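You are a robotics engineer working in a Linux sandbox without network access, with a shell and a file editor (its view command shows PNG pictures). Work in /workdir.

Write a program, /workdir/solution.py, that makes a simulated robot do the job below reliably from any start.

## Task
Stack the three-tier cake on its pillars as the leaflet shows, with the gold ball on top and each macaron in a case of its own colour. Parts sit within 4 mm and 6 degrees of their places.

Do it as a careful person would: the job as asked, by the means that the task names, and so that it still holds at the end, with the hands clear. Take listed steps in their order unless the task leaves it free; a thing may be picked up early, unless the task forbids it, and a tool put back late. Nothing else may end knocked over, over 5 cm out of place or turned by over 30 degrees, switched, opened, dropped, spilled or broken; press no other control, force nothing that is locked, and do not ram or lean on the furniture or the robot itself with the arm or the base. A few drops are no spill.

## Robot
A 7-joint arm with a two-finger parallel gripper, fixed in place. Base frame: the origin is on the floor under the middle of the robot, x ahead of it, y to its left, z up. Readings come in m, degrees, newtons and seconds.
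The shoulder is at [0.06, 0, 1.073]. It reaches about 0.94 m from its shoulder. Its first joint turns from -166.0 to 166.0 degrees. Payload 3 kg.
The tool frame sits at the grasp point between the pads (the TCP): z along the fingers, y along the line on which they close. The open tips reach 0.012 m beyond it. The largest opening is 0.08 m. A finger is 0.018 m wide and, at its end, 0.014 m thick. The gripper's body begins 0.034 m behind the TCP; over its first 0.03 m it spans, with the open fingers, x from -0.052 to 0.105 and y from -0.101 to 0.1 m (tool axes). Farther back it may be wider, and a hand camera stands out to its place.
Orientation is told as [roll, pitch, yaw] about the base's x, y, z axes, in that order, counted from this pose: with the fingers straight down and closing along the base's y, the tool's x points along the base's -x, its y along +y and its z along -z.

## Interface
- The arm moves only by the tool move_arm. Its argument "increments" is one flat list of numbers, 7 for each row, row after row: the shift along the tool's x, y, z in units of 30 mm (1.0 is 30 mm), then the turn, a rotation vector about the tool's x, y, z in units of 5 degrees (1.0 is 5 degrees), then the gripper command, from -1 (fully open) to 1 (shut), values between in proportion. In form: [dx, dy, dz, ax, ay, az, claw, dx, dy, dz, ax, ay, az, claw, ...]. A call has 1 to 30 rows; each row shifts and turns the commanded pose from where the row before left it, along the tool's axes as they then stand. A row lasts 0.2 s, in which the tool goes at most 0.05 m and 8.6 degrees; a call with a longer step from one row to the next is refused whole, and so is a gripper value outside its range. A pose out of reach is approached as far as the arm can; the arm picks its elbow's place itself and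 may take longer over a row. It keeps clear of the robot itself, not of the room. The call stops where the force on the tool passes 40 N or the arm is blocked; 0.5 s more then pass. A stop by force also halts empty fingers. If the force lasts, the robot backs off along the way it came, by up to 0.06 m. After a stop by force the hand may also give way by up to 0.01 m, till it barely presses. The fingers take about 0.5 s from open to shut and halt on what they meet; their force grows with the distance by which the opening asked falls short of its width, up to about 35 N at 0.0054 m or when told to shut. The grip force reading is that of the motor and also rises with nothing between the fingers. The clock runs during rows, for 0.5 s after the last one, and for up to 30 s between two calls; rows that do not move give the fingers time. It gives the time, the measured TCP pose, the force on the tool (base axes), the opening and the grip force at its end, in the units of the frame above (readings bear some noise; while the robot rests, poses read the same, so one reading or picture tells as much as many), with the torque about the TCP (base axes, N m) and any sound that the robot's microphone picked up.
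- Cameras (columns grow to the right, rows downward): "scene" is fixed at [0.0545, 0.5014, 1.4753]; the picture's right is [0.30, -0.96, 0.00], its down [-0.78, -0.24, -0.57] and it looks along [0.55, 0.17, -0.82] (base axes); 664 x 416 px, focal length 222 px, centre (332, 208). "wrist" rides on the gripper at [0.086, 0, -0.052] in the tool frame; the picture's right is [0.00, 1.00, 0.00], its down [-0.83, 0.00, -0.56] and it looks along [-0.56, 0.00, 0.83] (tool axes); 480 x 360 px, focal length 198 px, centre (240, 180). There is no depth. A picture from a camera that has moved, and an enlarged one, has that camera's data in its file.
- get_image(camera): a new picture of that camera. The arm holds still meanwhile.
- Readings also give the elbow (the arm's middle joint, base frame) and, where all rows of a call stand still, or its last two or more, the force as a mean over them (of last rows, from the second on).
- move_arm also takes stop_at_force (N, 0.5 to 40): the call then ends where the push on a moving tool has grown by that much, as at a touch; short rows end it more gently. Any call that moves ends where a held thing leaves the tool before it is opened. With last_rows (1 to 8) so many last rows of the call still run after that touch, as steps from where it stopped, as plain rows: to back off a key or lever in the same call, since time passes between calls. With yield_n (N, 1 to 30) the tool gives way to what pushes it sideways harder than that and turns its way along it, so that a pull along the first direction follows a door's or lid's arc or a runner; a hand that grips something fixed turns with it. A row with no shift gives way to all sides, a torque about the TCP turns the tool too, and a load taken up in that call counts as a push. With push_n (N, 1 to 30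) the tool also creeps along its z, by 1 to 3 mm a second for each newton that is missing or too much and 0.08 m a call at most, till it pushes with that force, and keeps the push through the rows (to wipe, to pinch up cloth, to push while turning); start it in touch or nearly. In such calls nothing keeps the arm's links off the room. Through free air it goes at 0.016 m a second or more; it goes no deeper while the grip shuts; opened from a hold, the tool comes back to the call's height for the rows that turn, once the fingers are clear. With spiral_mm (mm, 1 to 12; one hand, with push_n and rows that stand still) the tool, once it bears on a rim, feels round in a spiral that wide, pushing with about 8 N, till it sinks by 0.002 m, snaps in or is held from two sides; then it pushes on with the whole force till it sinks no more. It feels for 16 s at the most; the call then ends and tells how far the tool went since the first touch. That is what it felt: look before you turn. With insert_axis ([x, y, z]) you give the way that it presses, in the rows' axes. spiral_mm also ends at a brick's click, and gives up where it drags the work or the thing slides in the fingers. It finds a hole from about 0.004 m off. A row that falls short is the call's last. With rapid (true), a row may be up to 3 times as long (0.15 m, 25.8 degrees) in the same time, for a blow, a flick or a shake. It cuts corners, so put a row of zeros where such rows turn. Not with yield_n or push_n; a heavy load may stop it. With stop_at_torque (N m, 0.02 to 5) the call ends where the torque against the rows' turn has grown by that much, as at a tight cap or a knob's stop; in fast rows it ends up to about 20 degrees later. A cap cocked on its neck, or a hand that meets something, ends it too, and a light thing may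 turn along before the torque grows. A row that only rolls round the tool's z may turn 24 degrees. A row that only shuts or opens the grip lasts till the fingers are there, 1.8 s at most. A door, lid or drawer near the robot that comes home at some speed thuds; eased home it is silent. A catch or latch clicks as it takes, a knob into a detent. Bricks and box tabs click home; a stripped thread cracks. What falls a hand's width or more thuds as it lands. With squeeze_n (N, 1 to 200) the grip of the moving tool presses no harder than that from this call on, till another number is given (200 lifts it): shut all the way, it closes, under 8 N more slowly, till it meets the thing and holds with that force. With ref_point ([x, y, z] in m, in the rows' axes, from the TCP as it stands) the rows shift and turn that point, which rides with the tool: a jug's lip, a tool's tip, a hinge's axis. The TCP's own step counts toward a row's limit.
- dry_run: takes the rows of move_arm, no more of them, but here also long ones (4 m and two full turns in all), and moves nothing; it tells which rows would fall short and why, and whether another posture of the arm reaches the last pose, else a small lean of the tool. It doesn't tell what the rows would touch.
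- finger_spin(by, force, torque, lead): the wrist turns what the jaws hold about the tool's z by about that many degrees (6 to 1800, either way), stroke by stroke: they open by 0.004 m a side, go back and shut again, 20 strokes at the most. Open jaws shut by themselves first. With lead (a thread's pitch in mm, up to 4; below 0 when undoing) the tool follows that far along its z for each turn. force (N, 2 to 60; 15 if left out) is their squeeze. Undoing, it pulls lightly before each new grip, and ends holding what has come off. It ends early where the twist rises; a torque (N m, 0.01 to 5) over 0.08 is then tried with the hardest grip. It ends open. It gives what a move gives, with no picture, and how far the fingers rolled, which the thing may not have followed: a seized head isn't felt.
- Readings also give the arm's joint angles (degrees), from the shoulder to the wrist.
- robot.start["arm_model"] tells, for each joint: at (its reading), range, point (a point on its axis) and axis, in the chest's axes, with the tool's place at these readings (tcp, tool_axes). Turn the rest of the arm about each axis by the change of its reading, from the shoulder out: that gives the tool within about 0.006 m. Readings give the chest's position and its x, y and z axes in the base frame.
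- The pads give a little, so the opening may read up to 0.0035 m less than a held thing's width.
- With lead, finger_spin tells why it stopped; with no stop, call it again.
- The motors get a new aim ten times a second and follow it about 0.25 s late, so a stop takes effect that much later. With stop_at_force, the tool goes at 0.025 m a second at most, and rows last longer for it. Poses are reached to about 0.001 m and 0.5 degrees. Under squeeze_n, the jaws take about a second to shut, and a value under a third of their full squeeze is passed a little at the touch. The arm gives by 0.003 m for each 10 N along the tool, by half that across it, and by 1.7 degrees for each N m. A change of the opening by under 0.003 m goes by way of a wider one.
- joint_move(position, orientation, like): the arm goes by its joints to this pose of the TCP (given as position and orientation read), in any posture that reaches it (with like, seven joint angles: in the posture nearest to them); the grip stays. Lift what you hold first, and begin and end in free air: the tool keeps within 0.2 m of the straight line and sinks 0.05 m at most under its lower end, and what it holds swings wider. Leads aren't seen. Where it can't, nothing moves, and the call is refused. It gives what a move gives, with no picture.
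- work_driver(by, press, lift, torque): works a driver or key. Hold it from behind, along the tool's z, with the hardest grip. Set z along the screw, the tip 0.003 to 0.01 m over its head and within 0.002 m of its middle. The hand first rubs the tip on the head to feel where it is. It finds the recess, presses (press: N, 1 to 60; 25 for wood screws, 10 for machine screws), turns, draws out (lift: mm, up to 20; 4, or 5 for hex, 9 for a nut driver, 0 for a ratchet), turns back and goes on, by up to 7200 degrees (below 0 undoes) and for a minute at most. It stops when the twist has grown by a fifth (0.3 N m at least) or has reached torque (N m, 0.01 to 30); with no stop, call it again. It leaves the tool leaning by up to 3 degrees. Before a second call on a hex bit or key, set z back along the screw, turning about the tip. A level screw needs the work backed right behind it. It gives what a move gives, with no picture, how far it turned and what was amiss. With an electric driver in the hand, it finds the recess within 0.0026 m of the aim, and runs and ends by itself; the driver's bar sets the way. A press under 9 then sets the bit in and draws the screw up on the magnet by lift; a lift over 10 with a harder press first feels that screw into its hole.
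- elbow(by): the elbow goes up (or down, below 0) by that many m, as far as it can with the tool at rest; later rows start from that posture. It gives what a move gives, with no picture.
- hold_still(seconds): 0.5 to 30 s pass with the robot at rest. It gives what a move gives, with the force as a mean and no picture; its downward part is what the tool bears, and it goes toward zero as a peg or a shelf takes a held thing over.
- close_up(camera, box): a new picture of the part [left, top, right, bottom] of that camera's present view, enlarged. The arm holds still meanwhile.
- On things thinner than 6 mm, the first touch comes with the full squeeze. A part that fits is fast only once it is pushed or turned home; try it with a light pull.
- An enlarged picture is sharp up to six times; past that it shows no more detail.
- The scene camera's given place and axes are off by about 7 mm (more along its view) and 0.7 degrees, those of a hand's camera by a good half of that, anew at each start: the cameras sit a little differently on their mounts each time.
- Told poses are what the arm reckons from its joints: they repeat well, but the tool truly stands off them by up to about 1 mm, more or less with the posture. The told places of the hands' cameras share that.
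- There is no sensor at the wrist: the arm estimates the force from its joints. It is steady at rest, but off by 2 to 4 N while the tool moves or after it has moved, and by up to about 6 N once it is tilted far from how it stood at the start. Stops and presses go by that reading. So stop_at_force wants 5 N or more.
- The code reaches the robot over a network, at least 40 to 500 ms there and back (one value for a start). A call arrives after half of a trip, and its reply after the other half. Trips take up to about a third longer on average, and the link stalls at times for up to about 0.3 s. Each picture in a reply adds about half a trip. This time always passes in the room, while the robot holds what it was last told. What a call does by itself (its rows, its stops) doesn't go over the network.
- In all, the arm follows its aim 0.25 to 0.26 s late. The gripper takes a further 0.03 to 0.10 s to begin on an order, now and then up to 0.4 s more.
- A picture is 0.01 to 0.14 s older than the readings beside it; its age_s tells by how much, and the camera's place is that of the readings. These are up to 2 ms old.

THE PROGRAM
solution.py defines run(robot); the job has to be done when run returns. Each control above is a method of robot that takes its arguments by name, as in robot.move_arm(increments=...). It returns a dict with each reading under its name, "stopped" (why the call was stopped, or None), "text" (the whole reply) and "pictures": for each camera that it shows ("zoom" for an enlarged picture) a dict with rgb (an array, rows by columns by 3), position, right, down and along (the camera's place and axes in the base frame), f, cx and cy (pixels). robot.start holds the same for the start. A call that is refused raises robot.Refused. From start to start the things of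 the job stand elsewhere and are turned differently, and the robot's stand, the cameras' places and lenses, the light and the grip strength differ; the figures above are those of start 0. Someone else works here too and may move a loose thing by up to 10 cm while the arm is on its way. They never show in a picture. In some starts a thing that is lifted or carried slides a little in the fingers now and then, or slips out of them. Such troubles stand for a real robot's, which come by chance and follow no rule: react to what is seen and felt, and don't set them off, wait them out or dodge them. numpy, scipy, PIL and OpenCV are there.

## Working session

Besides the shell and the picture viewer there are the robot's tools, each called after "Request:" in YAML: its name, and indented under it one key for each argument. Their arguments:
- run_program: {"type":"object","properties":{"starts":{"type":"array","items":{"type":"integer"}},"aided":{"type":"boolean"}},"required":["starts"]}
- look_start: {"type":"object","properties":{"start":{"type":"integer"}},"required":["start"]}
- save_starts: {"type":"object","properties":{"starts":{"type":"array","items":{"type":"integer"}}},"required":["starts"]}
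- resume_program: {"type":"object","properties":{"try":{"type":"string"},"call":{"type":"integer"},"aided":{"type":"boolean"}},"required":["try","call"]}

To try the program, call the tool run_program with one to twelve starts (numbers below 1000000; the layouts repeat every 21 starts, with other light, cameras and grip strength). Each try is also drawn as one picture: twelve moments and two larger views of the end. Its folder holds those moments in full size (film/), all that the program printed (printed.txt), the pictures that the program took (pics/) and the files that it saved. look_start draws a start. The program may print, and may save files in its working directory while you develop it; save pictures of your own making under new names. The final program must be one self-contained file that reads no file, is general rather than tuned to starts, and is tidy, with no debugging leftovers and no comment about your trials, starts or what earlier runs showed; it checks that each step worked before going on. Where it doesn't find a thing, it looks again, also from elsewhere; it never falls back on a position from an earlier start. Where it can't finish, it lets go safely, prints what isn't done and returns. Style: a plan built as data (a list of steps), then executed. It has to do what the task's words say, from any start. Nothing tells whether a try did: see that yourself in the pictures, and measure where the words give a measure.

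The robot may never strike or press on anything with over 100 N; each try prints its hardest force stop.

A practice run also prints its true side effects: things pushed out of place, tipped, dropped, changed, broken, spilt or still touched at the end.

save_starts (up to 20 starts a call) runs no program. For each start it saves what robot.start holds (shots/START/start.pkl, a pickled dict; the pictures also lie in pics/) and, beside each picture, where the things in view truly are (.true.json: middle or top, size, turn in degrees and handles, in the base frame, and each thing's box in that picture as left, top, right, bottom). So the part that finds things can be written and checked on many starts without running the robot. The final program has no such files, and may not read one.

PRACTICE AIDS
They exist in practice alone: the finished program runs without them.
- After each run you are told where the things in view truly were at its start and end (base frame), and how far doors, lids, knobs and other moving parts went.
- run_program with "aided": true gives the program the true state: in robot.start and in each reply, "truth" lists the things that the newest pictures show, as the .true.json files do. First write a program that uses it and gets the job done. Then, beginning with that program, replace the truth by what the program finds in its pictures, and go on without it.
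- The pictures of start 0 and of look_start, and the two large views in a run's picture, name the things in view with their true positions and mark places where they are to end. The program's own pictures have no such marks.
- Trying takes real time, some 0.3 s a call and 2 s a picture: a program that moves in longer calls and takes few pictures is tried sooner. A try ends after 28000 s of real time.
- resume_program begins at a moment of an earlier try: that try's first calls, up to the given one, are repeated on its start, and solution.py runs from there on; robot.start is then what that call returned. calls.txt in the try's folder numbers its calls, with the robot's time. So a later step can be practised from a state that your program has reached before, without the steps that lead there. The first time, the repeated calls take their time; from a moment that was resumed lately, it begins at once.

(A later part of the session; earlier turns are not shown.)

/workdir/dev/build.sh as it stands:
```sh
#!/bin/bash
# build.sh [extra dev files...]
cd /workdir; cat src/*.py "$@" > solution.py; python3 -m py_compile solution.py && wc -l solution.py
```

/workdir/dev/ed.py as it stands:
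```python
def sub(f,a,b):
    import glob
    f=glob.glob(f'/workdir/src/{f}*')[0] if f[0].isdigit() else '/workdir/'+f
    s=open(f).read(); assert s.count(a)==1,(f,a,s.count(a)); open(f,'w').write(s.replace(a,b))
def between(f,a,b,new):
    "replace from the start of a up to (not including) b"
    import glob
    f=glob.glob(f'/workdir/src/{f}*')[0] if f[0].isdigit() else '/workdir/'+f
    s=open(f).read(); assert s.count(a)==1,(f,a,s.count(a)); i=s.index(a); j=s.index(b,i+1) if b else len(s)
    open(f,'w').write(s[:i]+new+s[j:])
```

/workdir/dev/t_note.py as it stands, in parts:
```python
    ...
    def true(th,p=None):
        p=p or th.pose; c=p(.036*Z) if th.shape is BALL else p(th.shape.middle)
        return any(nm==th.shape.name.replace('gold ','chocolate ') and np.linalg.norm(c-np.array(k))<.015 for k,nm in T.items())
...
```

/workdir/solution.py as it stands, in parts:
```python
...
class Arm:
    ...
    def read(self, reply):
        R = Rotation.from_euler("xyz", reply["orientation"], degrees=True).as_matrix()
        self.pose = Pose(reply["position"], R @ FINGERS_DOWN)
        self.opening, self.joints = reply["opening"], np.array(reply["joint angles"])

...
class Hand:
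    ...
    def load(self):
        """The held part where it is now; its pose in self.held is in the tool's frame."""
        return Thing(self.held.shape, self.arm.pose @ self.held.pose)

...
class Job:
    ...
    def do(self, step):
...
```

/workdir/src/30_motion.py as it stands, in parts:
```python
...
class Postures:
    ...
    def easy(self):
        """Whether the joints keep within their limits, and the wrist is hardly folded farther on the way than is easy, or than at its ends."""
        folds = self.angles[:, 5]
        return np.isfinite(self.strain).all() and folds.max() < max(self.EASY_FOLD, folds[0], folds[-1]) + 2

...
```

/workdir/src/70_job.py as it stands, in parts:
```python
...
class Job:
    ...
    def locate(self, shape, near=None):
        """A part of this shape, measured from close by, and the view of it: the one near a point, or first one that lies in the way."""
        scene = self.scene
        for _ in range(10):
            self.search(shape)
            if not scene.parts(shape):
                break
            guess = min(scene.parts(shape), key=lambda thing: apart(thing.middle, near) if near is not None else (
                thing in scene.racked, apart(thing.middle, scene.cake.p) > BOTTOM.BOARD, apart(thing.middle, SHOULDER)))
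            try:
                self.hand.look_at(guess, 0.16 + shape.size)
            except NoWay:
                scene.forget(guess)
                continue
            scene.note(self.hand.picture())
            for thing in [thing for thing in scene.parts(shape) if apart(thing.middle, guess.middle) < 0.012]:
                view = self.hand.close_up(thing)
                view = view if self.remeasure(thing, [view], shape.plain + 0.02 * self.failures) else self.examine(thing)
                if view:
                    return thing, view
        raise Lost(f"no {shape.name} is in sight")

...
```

```bash
cd /workdir; python - <<'E'
exec(open('/workdir/dev/ed.py').read())
sub('30','"""Whether the joints keep within their limits, and the wrist is hardly folded farther on the way than is easy, or than at its ends."""','"""Whether the poses of a way keep the joints within their limits, and fold the wrist far back only if its ends do."""')
sub('70','"""A part of this shape, measured from close by, and the view of it: the one near a point, or first one that lies in the way."""','"""A part of this shape, measured from close by, and the view of it; one near a given point or in the way comes first."""')
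E
dev/build.sh; python -m pyflakes solution.py 2>&1 | head; python -c "import ast;ast.parse(open('solution.py').read());import solution;print('ok')"; awk '{print length}' solution.py | sort -n | tail -2; awk '{print length}' /tmp/solution_036.py | sort -n | tail -1; diff /tmp/solution_036.py solution.py; cp solution.py /tmp/solution_037.py; cp -r src /tmp/src_037
```

```text
2440 solution.py
python3.13: No module named pyflakes
ok
138
139
139
36a37,40
> class Cramped(Trouble):
>     """The hand can't get at a part."""
> 
> 
612a617,620
>     def topples(self, pose):
>         """Whether a push makes the part fall into its resting pose."""
>         return False
> 
756a765,776
>     def topples(self, pose):
>         return pose.lean > 140
> 
>     def shoves(self, pose):
>         """A stick that stands up is pushed over, the way it leans."""
>         if not self.topples(pose):
>             return super().shoves(pose)
>         return [pose.shifted(shift) for shift in circle(0.045, 0.0, 12) if unit(shift) @ pose.axis < 0.1]
> 
>     def backs(self, start, place):
>         return [start(0.018 * Z) - 2 * self.STICK * unit(place.p - start.p)] if self.topples(start) else super().backs(start, place)
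> 
1003c1023
<     SHOULDER_BEND, WRIST_BEND = 14.6, 12.1
---
>     SHOULDER_BEND, WRIST_BEND, EASY_FOLD = 14.6, 12.1, 160
1032a1053,1058
>     def easy(self):
>         """Whether the poses of a way keep the joints within their limits, and fold the wrist far back only if its ends do."""
>         folds = self.angles[:, 5]
>         return np.isfinite(self.strain).all() and folds.max() < max(self.EASY_FOLD, folds[0], folds[-1]) + 2
> 
>     @property
1716c1742
<                     if postures.bent and np.isfinite(postures.strain).all() == easy and self.arm.can_follow(path):
---
>                     if postures.bent and postures.easy == easy and self.arm.can_follow(path):
1952,1953c1978,1979
<     def locate(self, shape):
<         """A part of this shape, measured from close by, and the view of it; one that lies in the way comes first."""
---
>     def locate(self, shape, near=None):
>         """A part of this shape, measured from close by, and the view of it; one near a given point or in the way comes first."""
1959c1985
<             guess = min(scene.parts(shape), key=lambda thing: (
---
>             guess = min(scene.parts(shape), key=lambda thing: apart(thing.middle, near) if near is not None else (
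2152a2179,2187
>     def rearrange(self, thing, view, seat):
>         """Moves a small part that no grip can seat as it lies or, where that has failed before, one that hems it in."""
>         try:
>             self.move_on_counter(thing, view, seat, range(0, 360, 30))
>         except Cramped:
>             if self.failures < 2:
>                 raise
>             self.make_room(thing, seat)
> 
2159c2194
<             if pushes and np.isfinite(self.grip_costs(shape.spare_grips, shape, [pose], solids)).any():
---
>             if pushes and (shape.topples(pose) or np.isfinite(self.grip_costs(shape.spare_grips, shape, [pose], solids)).any()):
2169c2204,2217
<         raise Trouble("the fingers have no room round it")
---
>         raise Cramped("the fingers have no room round it")
> 
>     def make_room(self, thing, seat):
>         """Takes away one of the small parts that keep the arm from a part, for the grip that the fewest of them hinder."""
>         scene, shape, grips = self.scene, thing.shape, thing.shape.all_of(thing.shape.spare_grips)
>         others = [other for other in scene.racked[1:] + scene.loose if other is not thing and not isinstance(other.shape, Tier)]
>         costs = self.grip_costs(shape.spare_grips, shape, [thing.pose], scene.solids(thing, *others)).ravel()
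>         hands = [thing.pose @ grips[k].pose for k in cheapest(costs, 300)]
>         hindered = np.isinf([self.hand.rate(hands, grips[0].opening, other.solids) for other in others if hands])
>         if not (hindered.size and hindered.any(axis=0).all()):
>             raise Cramped("the fingers have no room round it")
>         hindrance = others[hindered[:, hindered.sum(axis=0).argmin()].argmax()]
>         other, view = self.locate(hindrance.shape, hindrance.middle)
>         self.move_on_counter(other, view, seat.shifted(0.1 * Z), range(0, 360, 30), [Drum(Pose(thing.middle), 0.12, -0.05, 0.05)])
2327c2375
<                 self.move_on_counter(thing, view, seat, range(0, 360, 30))
---
>                 self.rearrange(thing, view, seat)
```

Request:
run_program:
  starts: [115,122,127,128,129,130,131,134,135,136,138,142]

```text
start 115: the program ran to its end; ended at 1314 s after 814 calls; force stops 0; side effects: none; picture: runs/037_start115/film.png
truly, at the start (base frame, m): middle tier middle [0.233, 0.712, 0.774], turned -46.0 degrees; top tier middle [0.114, 0.55, 0.77], turned -132.0 degrees; long pillar middle [0.718, 0.448, 0.801], turned 107.0 degrees; long pillar middle [0.731, 0.404, 0.801], turned 107.0 degrees; long pillar middle [0.745, 0.36, 0.801], turned 107.0 degrees; long pillar middle [0.758, 0.316, 0.801], turned 107.0 degrees; short pillar middle [0.666, 0.432, 0.792], turned 107.0 degrees; short pillar middle [0.68, 0.388, 0.792], turned 107.0 degrees; short pillar middle [0.693, 0.344, 0.792], turned 107.0 degrees; short pillar middle [0.707, 0.3, 0.792], turned 107.0 degrees; chocolate ball middle [0.841, 0.205, 0.751], turned 61.0 degrees; teal macaron middle [0.447, 0.148, 0.752], turned 142.0 degrees; yellow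 macaron middle [0.676, 0.021, 0.752], turned -132.0 degrees; pink macaron middle [0.743, 0.124, 0.752], turned -58.0 degrees; teal macaron middle [0.575, 0.281, 0.756], turned -143.0 degrees; yellow macaron middle [0.611, 0.133, 0.757], turned 30.0 degrees
truly, at the end (base frame, m): middle tier middle [0.396, 0.438, 0.88], turned 45.0 degrees; top tier middle [0.396, 0.439, 0.972], turned 136.0 degrees; long pillar middle [0.396, 0.392, 0.807], turned 34.0 degrees; chocolate ball middle [0.396, 0.439, 0.998], turned 115.0 degrees; teal macaron middle [0.314, 0.521, 0.764], turned -113.0 degrees; yellow macaron middle [0.51, 0.469, 0.764], turned -177.0 degrees; pink macaron middle [0.426, 0.551, 0.764], turned -88.0 degrees; teal macaron middle [0.479, 0.356, 0.764], turned -68.0 degrees; yellow macaron middle [0.282, 0.408, 0.764], turned 168.0 degrees; pink macaron middle [0.366, 0.325, 0.764], turned -56.0 degrees; macaron slate middle [0.561, 0.191, 0.742], turned -43.0 degrees
yellow macaron into case 2: the fingers didn't close on it
long pillar 1 into the bottom tier: it slipped from the fingers
The cake is stacked.

start 122: the program ran to its end; ended at 2458 s after 1190 calls; force stops 0; side effects: tc ball on the floor; picture: runs/037_start122/film.png
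truly, at the start (base frame, m): middle tier middle [0.205, 0.655, 0.774], turned 133.0 degrees; top tier middle [0.014, 0.584, 0.77], turned 115.0 degrees; long pillar middle [0.599, 0.375, 0.801], turned 134.0 degrees; long pillar middle [0.63, 0.342, 0.801], turned 134.0 degrees; long pillar middle [0.662, 0.308, 0.801], turned 134.0 degrees; long pillar middle [0.694, 0.275, 0.801], turned 134.0 degrees; short pillar middle [0.56, 0.337, 0.792], turned 134.0 degrees; short pillar middle [0.591, 0.304, 0.792], turned 134.0 degrees; short pillar middle [0.623, 0.271, 0.792], turned 134.0 degrees; short pillar middle [0.655, 0.238, 0.792], turned 134.0 degrees; chocolate ball middle [0.762, 0.244, 0.751], turned -52.0 degrees; teal macaron middle [0.536, 0.163, 0.757], turned 123.0 degrees; yellow macaron middle [0.695, 0.083, 0.752], turned -72.0 degrees; pink macaron middle [0.654, -0.001, 0.752], turned 140.0 degrees; teal macaron middle [0.702, 0.465, 0.752], turned 98.0 degrees; yellow macaron middle [0.581, -0.026, 0.752], turned 126.0 degrees
truly, at the end (base frame, m): middle tier middle [0.36, 0.403, 0.88], turned 45.0 degrees; top tier middle [0.36, 0.403, 0.972], turned 45.0 degrees; long pillar middle [0.361, 0.357, 0.807], turned 90.0 degrees; short pillar middle [0.326, 0.402, 0.912], turned -166.0 degrees; chocolate ball middle [0.88, 0.247, 0.011], turned 43.0 degrees; teal macaron middle [0.279, 0.486, 0.764], turned -117.0 degrees; yellow macaron middle [0.473, 0.433, 0.764], turned -43.0 degrees; pink macaron middle [0.391, 0.516, 0.764], turned 36.0 degrees; teal macaron middle [0.442, 0.321, 0.764], turned 125.0 degrees; yellow macaron middle [0.247, 0.374, 0.764], turned -114.0 degrees; pink macaron middle [0.33, 0.289, 0.764], turned -120.0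 degrees; macaron slate middle [0.505, 0.143, 0.742], turned -57.0 degrees
gold ball into the top tier: it slipped from the fingers
gold ball into the top tier: no gold ball is in sight
gold ball into the top tier: no gold ball is in sight
gold ball into the top tier: no gold ball is in sight
Not done: gold ball into the top tier

start 127: the program ran to its end; ended at 1233 s after 765 calls; force stops 0; side effects: none; picture: runs/037_start127/film.png
truly, at the start (base frame, m): middle tier middle [0.231, 0.713, 0.774], turned -134.0 degrees; top tier middle [0.031, 0.678, 0.77], turned 35.0 degrees; long pillar middle [0.689, 0.469, 0.801], turned 125.0 degrees; long pillar middle [0.716, 0.432, 0.801], turned 125.0 degrees; long pillar middle [0.743, 0.394, 0.801], turned 125.0 degrees; long pillar middle [0.769, 0.356, 0.801], turned 125.0 degrees; short pillar middle [0.645, 0.438, 0.792], turned 125.0 degrees; short pillar middle [0.672, 0.4, 0.792], turned 125.0 degrees; short pillar middle [0.698, 0.363, 0.792], turned 125.0 degrees; short pillar middle [0.725, 0.325, 0.792], turned 125.0 degrees; chocolate ball middle [0.632, 0.083, 0.751], turned -80.0 degrees; teal macaron middle [0.503, 0.309, 0.757], turned 110.0 degrees; yellow macaron middle [0.75, 0.177, 0.752], turned -171.0 degrees; pink macaron middle [0.477, 0.244, 0.757], turned -133.0 degrees; teal macaron middle [0.39, 0.222, 0.755], turned 160.0 degrees; yellow macaron middle [0.537, 0.057, 0.752], turned 105.0 degrees
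truly, at the end (base frame, m): middle tier middle [0.361, 0.474, 0.88], turned -45.0 degrees; top tier middle [0.361, 0.473, 0.972], turned -44.0 degrees; chocolate ball middle [0.361, 0.473, 0.998], turned 91.0 degrees; teal macaron middle [0.444, 0.391, 0.764], turned -71.0 degrees; yellow macaron middle [0.473, 0.505, 0.764], turned 69.0 degrees; pink macaron middle [0.392, 0.587, 0.764], turned -134.0 degrees; teal macaron middle [0.277, 0.556, 0.764], turned -96.0 degrees; yellow macaron middle [0.247, 0.443, 0.764], turned -136.0 degrees; pink macaron middle [0.33, 0.361, 0.764], turned 51.0 degrees; macaron slate middle [0.52, 0.209, 0.742], turned -45.0 degrees
middle tier onto the long pillars: the fingers met something on the way
The cake is stacked.

start 128: the program ran to its end; ended at 1121 s after 763 calls; force stops 0; side effects: none; picture: runs/037_start128/film.png
truly, at the start (base frame, m): middle tier middle [0.093, 0.749, 0.774], turned -140.0 degrees; top tier middle [-0.018, 0.598, 0.77], turned -64.0 degrees; long pillar middle [0.499, 0.445, 0.801], turned 135.0 degrees; long pillar middle [0.531, 0.412, 0.801], turned 135.0 degrees; long pillar middle [0.564, 0.38, 0.801], turned 135.0 degrees; long pillar middle [0.596, 0.347, 0.801], turned 135.0 degrees; short pillar middle [0.46, 0.407, 0.792], turned 135.0 degrees; short pillar middle [0.493, 0.374, 0.792], turned 135.0 degrees; short pillar middle [0.525, 0.342, 0.792], turned 135.0 degrees; short pillar middle [0.558, 0.309, 0.792], turned 135.0 degrees; chocolate ball middle [0.414, 0.384, 0.751], turned -91.0 degrees; teal macaron middle [0.335, 0.21, 0.755], turned -54.0 degrees; yellow macaron middle [0.419, 0.165, 0.757], turned 92.0 degrees; pink macaron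 middle [0.55, 0.152, 0.752], turned -131.0 degrees; teal macaron middle [0.515, 0.267, 0.753], turned 34.0 degrees; yellow macaron middle [0.694, 0.437, 0.752], turned 78.0 degrees
truly, at the end (base frame, m): middle tier middle [0.254, 0.509, 0.88], turned -45.0 degrees; top tier middle [0.254, 0.509, 0.972], turned -135.0 degrees; chocolate ball middle [0.254, 0.509, 0.998], turned 146.0 degrees; teal macaron middle [0.172, 0.592, 0.764], turned 53.0 degrees; yellow macaron middle [0.141, 0.479, 0.764], turned -126.0 degrees; pink macaron middle [0.224, 0.397, 0.764], turned 136.0 degrees; teal macaron middle [0.337, 0.427, 0.764], turned 78.0 degrees; pink macaron middle [0.284, 0.623, 0.764], turned -153.0 degrees; macaron slate middle [0.414, 0.244, 0.742], turned -45.0 degrees
The cake is stacked.

start 129: the program ran to its end; ended at 1136 s after 797 calls; force stops 0; side effects: none; picture: runs/037_start129/film.png
truly, at the start (base frame, m): middle tier middle [0.351, 0.565, 0.774], turned -59.0 degrees; top tier middle [0.202, 0.453, 0.77], turned -130.0 degrees; long pillar middle [0.755, 0.245, 0.801], turned 137.0 degrees; long pillar middle [0.789, 0.214, 0.801], turned 137.0 degrees; long pillar middle [0.822, 0.183, 0.801], turned 137.0 degrees; long pillar middle [0.856, 0.152, 0.801], turned 137.0 degrees; short pillar middle [0.718, 0.206, 0.792], turned 137.0 degrees; short pillar middle [0.752, 0.175, 0.792], turned 137.0 degrees; short pillar middle [0.786, 0.143, 0.792], turned 137.0 degrees; short pillar middle [0.819, 0.112, 0.792], turned 137.0 degrees; chocolate ball middle [0.776, 0.393, 0.751], turned 27.0 degrees; teal macaron middle [0.595, 0.13, 0.757], turned -176.0 degrees; yellow macaron middle [0.782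, 0.056, 0.756], turned 50.0 degrees; pink macaron middle [0.734, -0.074, 0.752], turned 120.0 degrees; teal macaron middle [0.659, -0.002, 0.757], turned -162.0 degrees; yellow macaron middle [0.713, 0.038, 0.757], turned 127.0 degrees
truly, at the end (base frame, m): middle tier middle [0.503, 0.332, 0.88], turned -135.0 degrees; top tier middle [0.503, 0.332, 0.972], turned 136.0 degrees; long pillar middle [0.502, 0.286, 0.807], turned 103.0 degrees; long pillar middle [0.456, 0.332, 0.807], turned 119.0 degrees; short pillar middle [0.503, 0.366, 0.912], turned 139.0 degrees; short pillar middle [0.503, 0.298, 0.912], turned -162.0 degrees; short pillar middle [0.469, 0.332, 0.912], turned 168.0 degrees; chocolate ball middle [0.503, 0.332, 0.998], turned -64.0 degrees; teal macaron middle [0.42, 0.415, 0.764], turned -71.0 degrees; yellow macaron middle [0.389, 0.302, 0.764], turned 3.0 degrees; pink macaron middle [0.532, 0.446, 0.764], turned 120.0 degrees; teal macaron middle [0.586, 0.25, 0.764], turned -163.0 degrees; pink macaron middle [0.472, 0.218, 0.764], turned -44.0 degrees
survey: the counter's edges aren't clear in the pictures
The cake is stacked.

start 130: the program ran to its end; ended at 1176 s after 762 calls; force stops 0; side effects: none; picture: runs/037_start130/film.png
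truly, at the start (base frame, m): middle tier middle [0.25, 0.693, 0.774], turned -46.0 degrees; top tier middle [0.101, 0.586, 0.77], turned 83.0 degrees; long pillar middle [0.706, 0.395, 0.801], turned 160.0 degrees; long pillar middle [0.749, 0.38, 0.801], turned 160.0 degrees; long pillar middle [0.792, 0.364, 0.801], turned 160.0 degrees; long pillar middle [0.835, 0.348, 0.801], turned 160.0 degrees; short pillar middle [0.687, 0.345, 0.792], turned 160.0 degrees; short pillar middle [0.73, 0.329, 0.792], turned 160.0 degrees; short pillar middle [0.773, 0.313, 0.792], turned 160.0 degrees; short pillar middle [0.816, 0.297, 0.792], turned 160.0 degrees; chocolate ball middle [0.601, 0.148, 0.756], turned 93.0 degrees; teal macaron middle [0.707, 0.008, 0.752], turned 79.0 degrees; yellow macaron middle [0.464, 0.172, 0.756], turned 55.0 degrees; pink macaron middle [0.662, 0.188, 0.754], turned 63.0 degrees; teal macaron middle [0.58, 0.206, 0.757], turned -34.0 degrees; yellow macaron middle [0.597, 0.017, 0.755], turned -140.0 degrees
truly, at the end (base frame, m): middle tier middle [0.432, 0.403, 0.88], turned 45.0 degrees; top tier middle [0.432, 0.403, 0.972], turned -135.0 degrees; long pillar middle [0.431, 0.356, 0.807], turned -91.0 degrees; chocolate ball middle [0.432, 0.403, 0.998], turned -74.0 degrees; teal macaron middle [0.512, 0.323, 0.765], turned -103.0 degrees; yellow macaron middle [0.319, 0.373, 0.764], turned -101.0 degrees; pink macaron middle [0.402, 0.291, 0.764], turned 79.0 degrees; teal macaron middle [0.349, 0.487, 0.764], turned 71.0 degrees; yellow macaron middle [0.545, 0.433, 0.764], turned -169.0 degrees; pink macaron middle [0.462, 0.517, 0.764], turned -141.0 degrees; macaron slate middle [0.59, 0.138, 0.742], turned -45.0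 degrees
gold ball into the top tier: it slipped from the fingers
The cake is stacked.

start 131: the program ran to its end; ended at 1279 s after 774 calls; force stops 0; side effects: none; picture: runs/037_start131/film.png
truly, at the start (base frame, m): middle tier middle [0.139, 0.72, 0.774], turned -39.0 degrees; top tier middle [0.006, 0.588, 0.77], turned 12.0 degrees; long pillar middle [0.569, 0.374, 0.801], turned 135.0 degrees; long pillar middle [0.602, 0.342, 0.801], turned 135.0 degrees; long pillar middle [0.634, 0.309, 0.801], turned 135.0 degrees; long pillar middle [0.667, 0.276, 0.801], turned 135.0 degrees; short pillar middle [0.531, 0.336, 0.792], turned 135.0 degrees; short pillar middle [0.564, 0.303, 0.792], turned 135.0 degrees; short pillar middle [0.596, 0.271, 0.792], turned 135.0 degrees; short pillar middle [0.629, 0.238, 0.792], turned 135.0 degrees; chocolate ball middle [0.582, 0.224, 0.751], turned 10.0 degrees; teal macaron middle [0.75, 0.399, 0.752], turned 50.0 degrees; yellow macaron middle [0.36, 0.214, 0.755], turned 143.0 degrees; pink macaron middle [0.741, 0.165, 0.752], turned 39.0 degrees; teal macaron middle [0.437, 0.272, 0.757], turned 97.0 degrees; yellow macaron middle [0.803, 0.346, 0.752], turned -111.0 degrees
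truly, at the end (base frame, m): middle tier middle [0.326, 0.437, 0.88], turned 45.0 degrees; top tier middle [0.326, 0.437, 0.972], turned -45.0 degrees; chocolate ball middle [0.326, 0.437, 0.998], turned -50.0 degrees; teal macaron middle [0.409, 0.357, 0.764], turned -174.0 degrees; yellow macaron middle [0.212, 0.409, 0.764], turned -35.0 degrees; pink macaron middle [0.355, 0.551, 0.764], turned 9.0 degrees; teal macaron middle [0.242, 0.521, 0.764], turned -128.0 degrees; yellow macaron middle [0.439, 0.469, 0.764], turned 70.0 degrees; pink macaron middle [0.295, 0.325, 0.764], turned 6.0 degrees; macaron slate middle [0.481, 0.171, 0.742], turned -42.0 degrees
middle tier onto the long pillars: it is no longer where it was
The cake is stacked.

start 134: the program ran to its end; ended at 1096 s after 750 calls; force stops 0; side effects: none; picture: runs/037_start134/film.png
truly, at the start (base frame, m): middle tier middle [0.142, 0.74, 0.774], turned 133.0 degrees; top tier middle [0.051, 0.585, 0.77], turned -58.0 degrees; long pillar middle [0.553, 0.392, 0.801], turned 140.0 degrees; long pillar middle [0.588, 0.362, 0.801], turned 140.0 degrees; long pillar middle [0.623, 0.332, 0.801], turned 140.0 degrees; long pillar middle [0.658, 0.303, 0.801], turned 140.0 degrees; short pillar middle [0.518, 0.351, 0.792], turned 140.0 degrees; short pillar middle [0.553, 0.321, 0.792], turned 140.0 degrees; short pillar middle [0.588, 0.291, 0.792], turned 140.0 degrees; short pillar middle [0.623, 0.262, 0.792], turned 140.0 degrees; chocolate ball middle [0.741, 0.369, 0.751], turned -149.0 degrees; teal macaron middle [0.657, 0.048, 0.752], turned 32.0 degrees; yellow macaron middle [0.48, 0.198, 0.757], turned -97.0 degrees; pink macaron middle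 [0.405, 0.119, 0.752], turned 136.0 degrees; teal macaron middle [0.543, 0.074, 0.756], turned 38.0 degrees; yellow macaron middle [0.743, 0.187, 0.752], turned -139.0 degrees
truly, at the end (base frame, m): middle tier middle [0.325, 0.438, 0.88], turned -135.0 degrees; top tier middle [0.326, 0.439, 0.972], turned -136.0 degrees; short pillar middle [0.291, 0.439, 0.912], turned -146.0 degrees; chocolate ball middle [0.326, 0.439, 0.998], turned -35.0 degrees; teal macaron middle [0.407, 0.356, 0.764], turned 33.0 degrees; yellow macaron middle [0.212, 0.409, 0.764], turned 37.0 degrees; pink macaron middle [0.296, 0.325, 0.764], turned 15.0 degrees; teal macaron middle [0.244, 0.521, 0.764], turned 49.0 degrees; yellow macaron middle [0.439, 0.47, 0.764], turned 71.0 degrees; pink macaron middle [0.355, 0.551, 0.764], turned -112.0 degrees; macaron slate middle [0.49, 0.186, 0.742], turned -40.0 degrees
The cake is stacked.

start 135: the program ran to its end; ended at 1270 s after 771 calls; force stops 0; side effects: none; picture: runs/037_start135/film.png
truly, at the start (base frame, m): middle tier middle [0.173, 0.776, 0.774], turned -176.0 degrees; top tier middle [0.055, 0.591, 0.77], turned 45.0 degrees; long pillar middle [0.569, 0.445, 0.801], turned 135.0 degrees; long pillar middle [0.602, 0.412, 0.801], turned 135.0 degrees; long pillar middle [0.634, 0.38, 0.801], turned 135.0 degrees; long pillar middle [0.667, 0.347, 0.801], turned 135.0 degrees; short pillar middle [0.531, 0.407, 0.792], turned 135.0 degrees; short pillar middle [0.564, 0.374, 0.792], turned 135.0 degrees; short pillar middle [0.596, 0.342, 0.792], turned 135.0 degrees; short pillar middle [0.629, 0.309, 0.792], turned 135.0 degrees; chocolate ball middle [0.61, 0.239,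 0.751], turned -168.0 degrees; teal macaron middle [0.462, 0.114, 0.752], turned -37.0 degrees; yellow macaron middle [0.396, 0.267, 0.757], turned 166.0 degrees; pink macaron middle [0.573, 0.136, 0.752], turned 96.0 degrees; teal macaron middle [0.429, 0.203, 0.754], turned -128.0 degrees; yellow macaron middle [0.652, 0.544, 0.752], turned -54.0 degrees
truly, at the end (base frame, m): middle tier middle [0.326, 0.509, 0.88], turned -135.0 degrees; top tier middle [0.326, 0.509, 0.972], turned -45.0 degrees; chocolate ball middle [0.326, 0.509, 0.998], turned -32.0 degrees; teal macaron middle [0.243, 0.593, 0.764], turned 81.0 degrees; yellow macaron middle [0.212, 0.479, 0.764], turned -88.0 degrees; pink macaron middle [0.356, 0.623, 0.764], turned 111.0 degrees; teal macaron middle [0.408, 0.427, 0.764], turned 171.0 degrees; yellow macaron middle [0.437, 0.54, 0.764], turned 37.0 degrees; pink macaron middle [0.295, 0.396, 0.764], turned 71.0 degrees; macaron slate middle [0.485, 0.266, 0.742], turned -47.0 degrees
pink macaron into case 3: the fingers didn't close on it
The cake is stacked.

start 136: the program ran to its end; ended at 1086 s after 786 calls; force stops 0; side effects: none; picture: runs/037_start136/film.png
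truly, at the start (base frame, m): middle tier middle [0.233, 0.712, 0.774], turned -46.0 degrees; top tier middle [0.114, 0.55, 0.77], turned -132.0 degrees; long pillar middle [0.718, 0.448, 0.801], turned 107.0 degrees; long pillar middle [0.731, 0.404, 0.801], turned 107.0 degrees; long pillar middle [0.745, 0.36, 0.801], turned 107.0 degrees; long pillar middle [0.758, 0.316, 0.801], turned 107.0 degrees; short pillar middle [0.666, 0.432, 0.792], turned 107.0 degrees; short pillar middle [0.68, 0.388, 0.792], turned 107.0 degrees; short pillar middle [0.693, 0.344, 0.792], turned 107.0 degrees; short pillar middle [0.707, 0.3, 0.792], turned 107.0 degrees; chocolate ball middle [0.841, 0.205, 0.751], turned 61.0 degrees; teal macaron middle [0.447, 0.148, 0.752], turned 142.0 degrees; yellow macaron middle [0.676, 0.021, 0.752], turned -132.0 degrees; pink macaron middle [0.743, 0.125, 0.752], turned -58.0 degrees; teal macaron middle [0.575, 0.281, 0.756], turned -143.0 degrees; yellow macaron middle [0.611, 0.133, 0.757], turned 30.0 degrees
truly, at the end (base frame, m): middle tier middle [0.396, 0.439, 0.88], turned 45.0 degrees; top tier middle [0.397, 0.44, 0.972], turned 135.0 degrees; long pillar middle [0.396, 0.392, 0.807], turned 32.0 degrees; chocolate ball middle [0.397, 0.44, 0.998], turned 116.0 degrees; teal macaron middle [0.313, 0.522, 0.764], turned -120.0 degrees; yellow macaron middle [0.509, 0.469, 0.764], turned -72.0 degrees; pink macaron middle [0.426, 0.552, 0.764], turned -147.0 degrees; teal macaron middle [0.479, 0.356, 0.764], turned -68.0 degrees; yellow macaron middle [0.282, 0.408, 0.764], turned 149.0 degrees; pink macaron middle [0.366, 0.326, 0.764], turned -72.0 degrees; macaron slate middle [0.561, 0.191, 0.742], turned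 -43.0 degrees
The cake is stacked.

start 138: the program ran to its end; ended at 1209 s after 719 calls; force stops 0; side effects: none; picture: runs/037_start138/film.png
truly, at the start (base frame, m): middle tier middle [0.301, 0.608, 0.774], turned -62.0 degrees; top tier middle [0.192, 0.44, 0.77], turned -15.0 degrees; long pillar middle [0.767, 0.301, 0.801], turned 145.0 degrees; long pillar middle [0.805, 0.275, 0.801], turned 145.0 degrees; long pillar middle [0.842, 0.248, 0.801], turned 145.0 degrees; long pillar middle [0.88, 0.222, 0.801], turned 145.0 degrees; short pillar middle [0.736, 0.257, 0.792], turned 145.0 degrees; short pillar middle [0.773, 0.231, 0.792], turned 145.0 degrees; short pillar middle [0.811, 0.204, 0.792], turned 145.0 degrees; short pillar middle [0.849, 0.178, 0.792], turned 145.0 degrees; chocolate ball middle [0.694, -0.098, 0.751], turned -9.0 degrees; teal macaron middle [0.504, 0.047, 0.756], turned -133.0 degrees; yellow macaron middle [0.562, 0.007, 0.757], turned 168.0 degrees; pink macaron middle [0.624, -0.033, 0.757], turned 12.0 degrees; teal macaron middle [0.831, 0.036, 0.752], turned 81.0 degrees; yellow macaron middle [0.563, 0.088, 0.757], turned -175.0 degrees
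truly, at the end (base frame, m): middle tier middle [0.466, 0.297, 0.88], turned -135.0 degrees; top tier middle [0.467, 0.297, 0.972], turned 136.0 degrees; long pillar middle [0.467, 0.25, 0.807], turned 41.0 degrees; long pillar middle [0.42, 0.297, 0.807], turned 119.0 degrees; short pillar middle [0.466, 0.263, 0.912], turned -122.0 degrees; short pillar middle [0.432, 0.297, 0.912], turned 133.0 degrees; chocolate ball middle [0.466, 0.297, 0.998], turned -77.0 degrees; teal macaron middle [0.385, 0.38, 0.764], turned 15.0 degrees; yellow macaron middle [0.58, 0.328, 0.764], turned -177.0 degrees; pink macaron middle [0.496, 0.411, 0.764], turned 43.0 degrees; teal macaron middle [0.551, 0.214, 0.764], turned -128.0 degrees; yellow macaron middle [0.355, 0.267, 0.764], turned 64.0 degrees; pink macaron middle [0.436, 0.184, 0.764], turned -34.0 degrees; macaron slate middle [0.635, 0.04, 0.742], turned -33.0 degrees; bottom tier middle [0.467, 0.297, 0.776], turned -45.0 degrees
The cake is stacked.

start 142: the program ran to its end; ended at 1056 s after 733 calls; force stops 0; side effects: none; picture: runs/037_start142/film.png
truly, at the start (base frame, m): middle tier middle [0.277, 0.648, 0.774], turned 137.0 degrees; top tier middle [0.192, 0.465, 0.77], turned -97.0 degrees; long pillar middle [0.67, 0.277, 0.801], turned 138.0 degrees; long pillar middle [0.704, 0.246, 0.801], turned 138.0 degrees; long pillar middle [0.739, 0.216, 0.801], turned 138.0 degrees; long pillar middle [0.773, 0.185, 0.801], turned 138.0 degrees; short pillar middle [0.634, 0.236, 0.792], turned 138.0 degrees; short pillar middle [0.668, 0.206, 0.792], turned 138.0 degrees; short pillar middle [0.703, 0.175, 0.792], turned 138.0 degrees; short pillar middle [0.737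, 0.145, 0.792], turned 138.0 degrees; chocolate ball middle [0.718, -0.054, 0.751], turned -95.0 degrees; teal macaron middle [0.661, 0.412, 0.752], turned 125.0 degrees; yellow macaron middle [0.598, 0.179, 0.754], turned -102.0 degrees; pink macaron middle [0.818, 0.002, 0.752], turned -28.0 degrees; teal macaron middle [0.508, 0.005, 0.752], turned -144.0 degrees; yellow macaron middle [0.636, 0.064, 0.757], turned -54.0 degrees
truly, at the end (base frame, m): middle tier middle [0.432, 0.333, 0.88], turned 45.0 degrees; top tier middle [0.432, 0.333, 0.972], turned 45.0 degrees; long pillar middle [0.431, 0.286, 0.807], turned -177.0 degrees; long pillar middle [0.385, 0.332, 0.807], turned 133.0 degrees; short pillar middle [0.466, 0.332, 0.912], turned 149.0 degrees; short pillar middle [0.432, 0.299, 0.912], turned 86.0 degrees; short pillar middle [0.398, 0.333, 0.912], turned 79.0 degrees; chocolate ball middle [0.433, 0.333, 0.998], turned -61.0 degrees; teal macaron middle [0.513, 0.251, 0.764], turned 140.0 degrees; yellow macaron middle [0.544, 0.363, 0.764], turned 18.0 degrees; pink macaron middle [0.401, 0.22, 0.764], turned 84.0 degrees; teal macaron middle [0.348, 0.415, 0.764], turned -34.0 degrees; yellow macaron middle [0.318, 0.302, 0.764], turned 96.0 degrees; pink macaron middle [0.461, 0.446, 0.764], turned -131.0 degrees; macaron slate middle [0.59, 0.067, 0.742], turned -45.0 degrees
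The cake is stacked.
```

```bash
cd /workdir; cmp solution.py /tmp/solution_037.py && echo same; grep -n "open(\|pickle\|truth" solution.py | head; ls runs/037_start130 | head; python - <<'E'
import json,numpy as np
T=json.load(open('shots/4/pics/000_scene.true.json'))['things']
for t in T:
    if 'bottom' in t['name'] or 'case' in t['name']: print(t['name'],t.get('centre'))
E
```

```text
same
calls.txt
film
film.png
pics
printed.txt
solution.py
```

View /workdir/runs/037_start130/film.png

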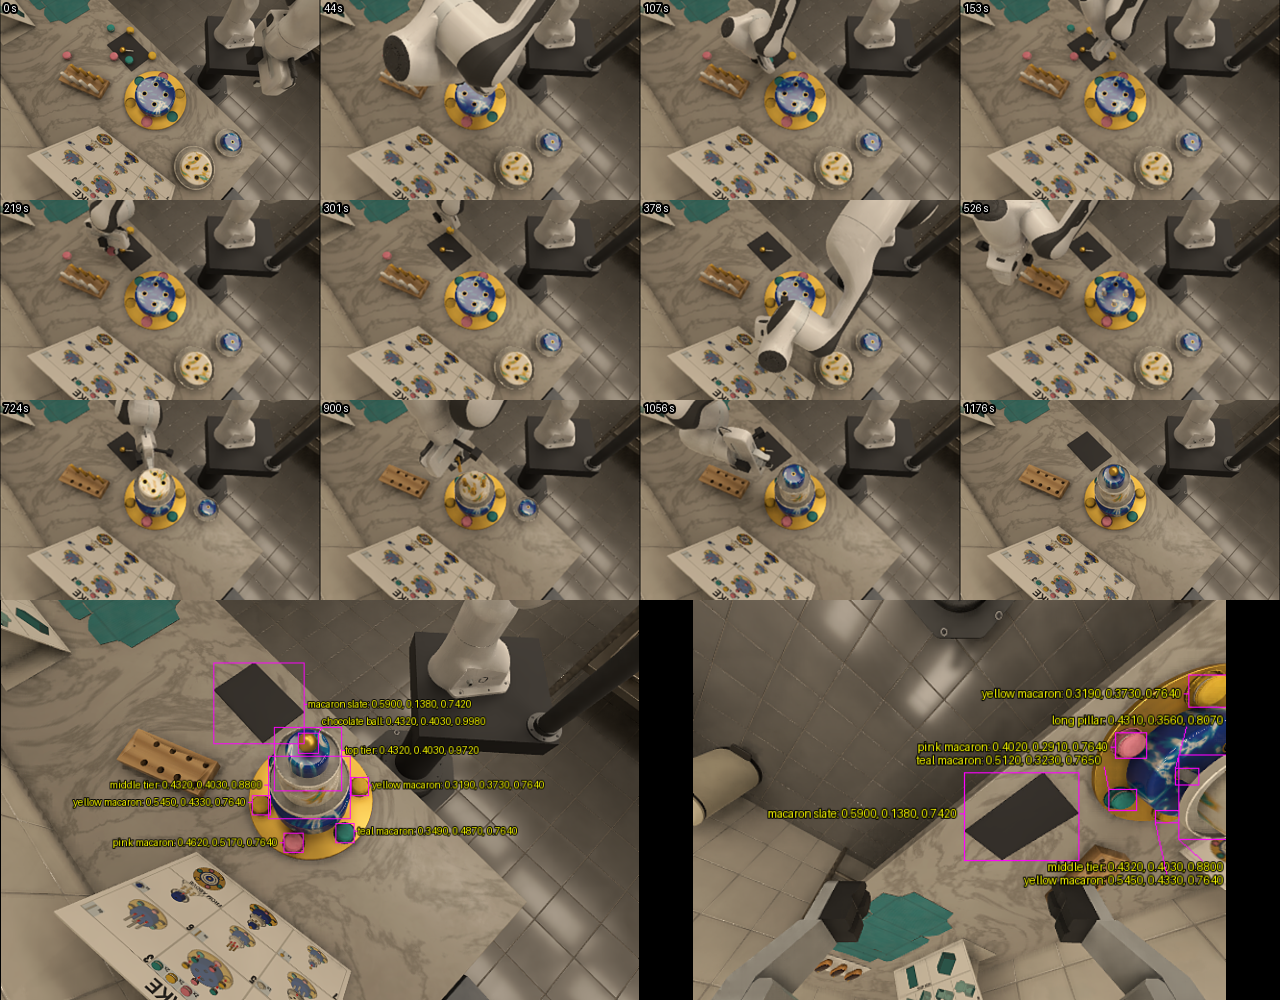

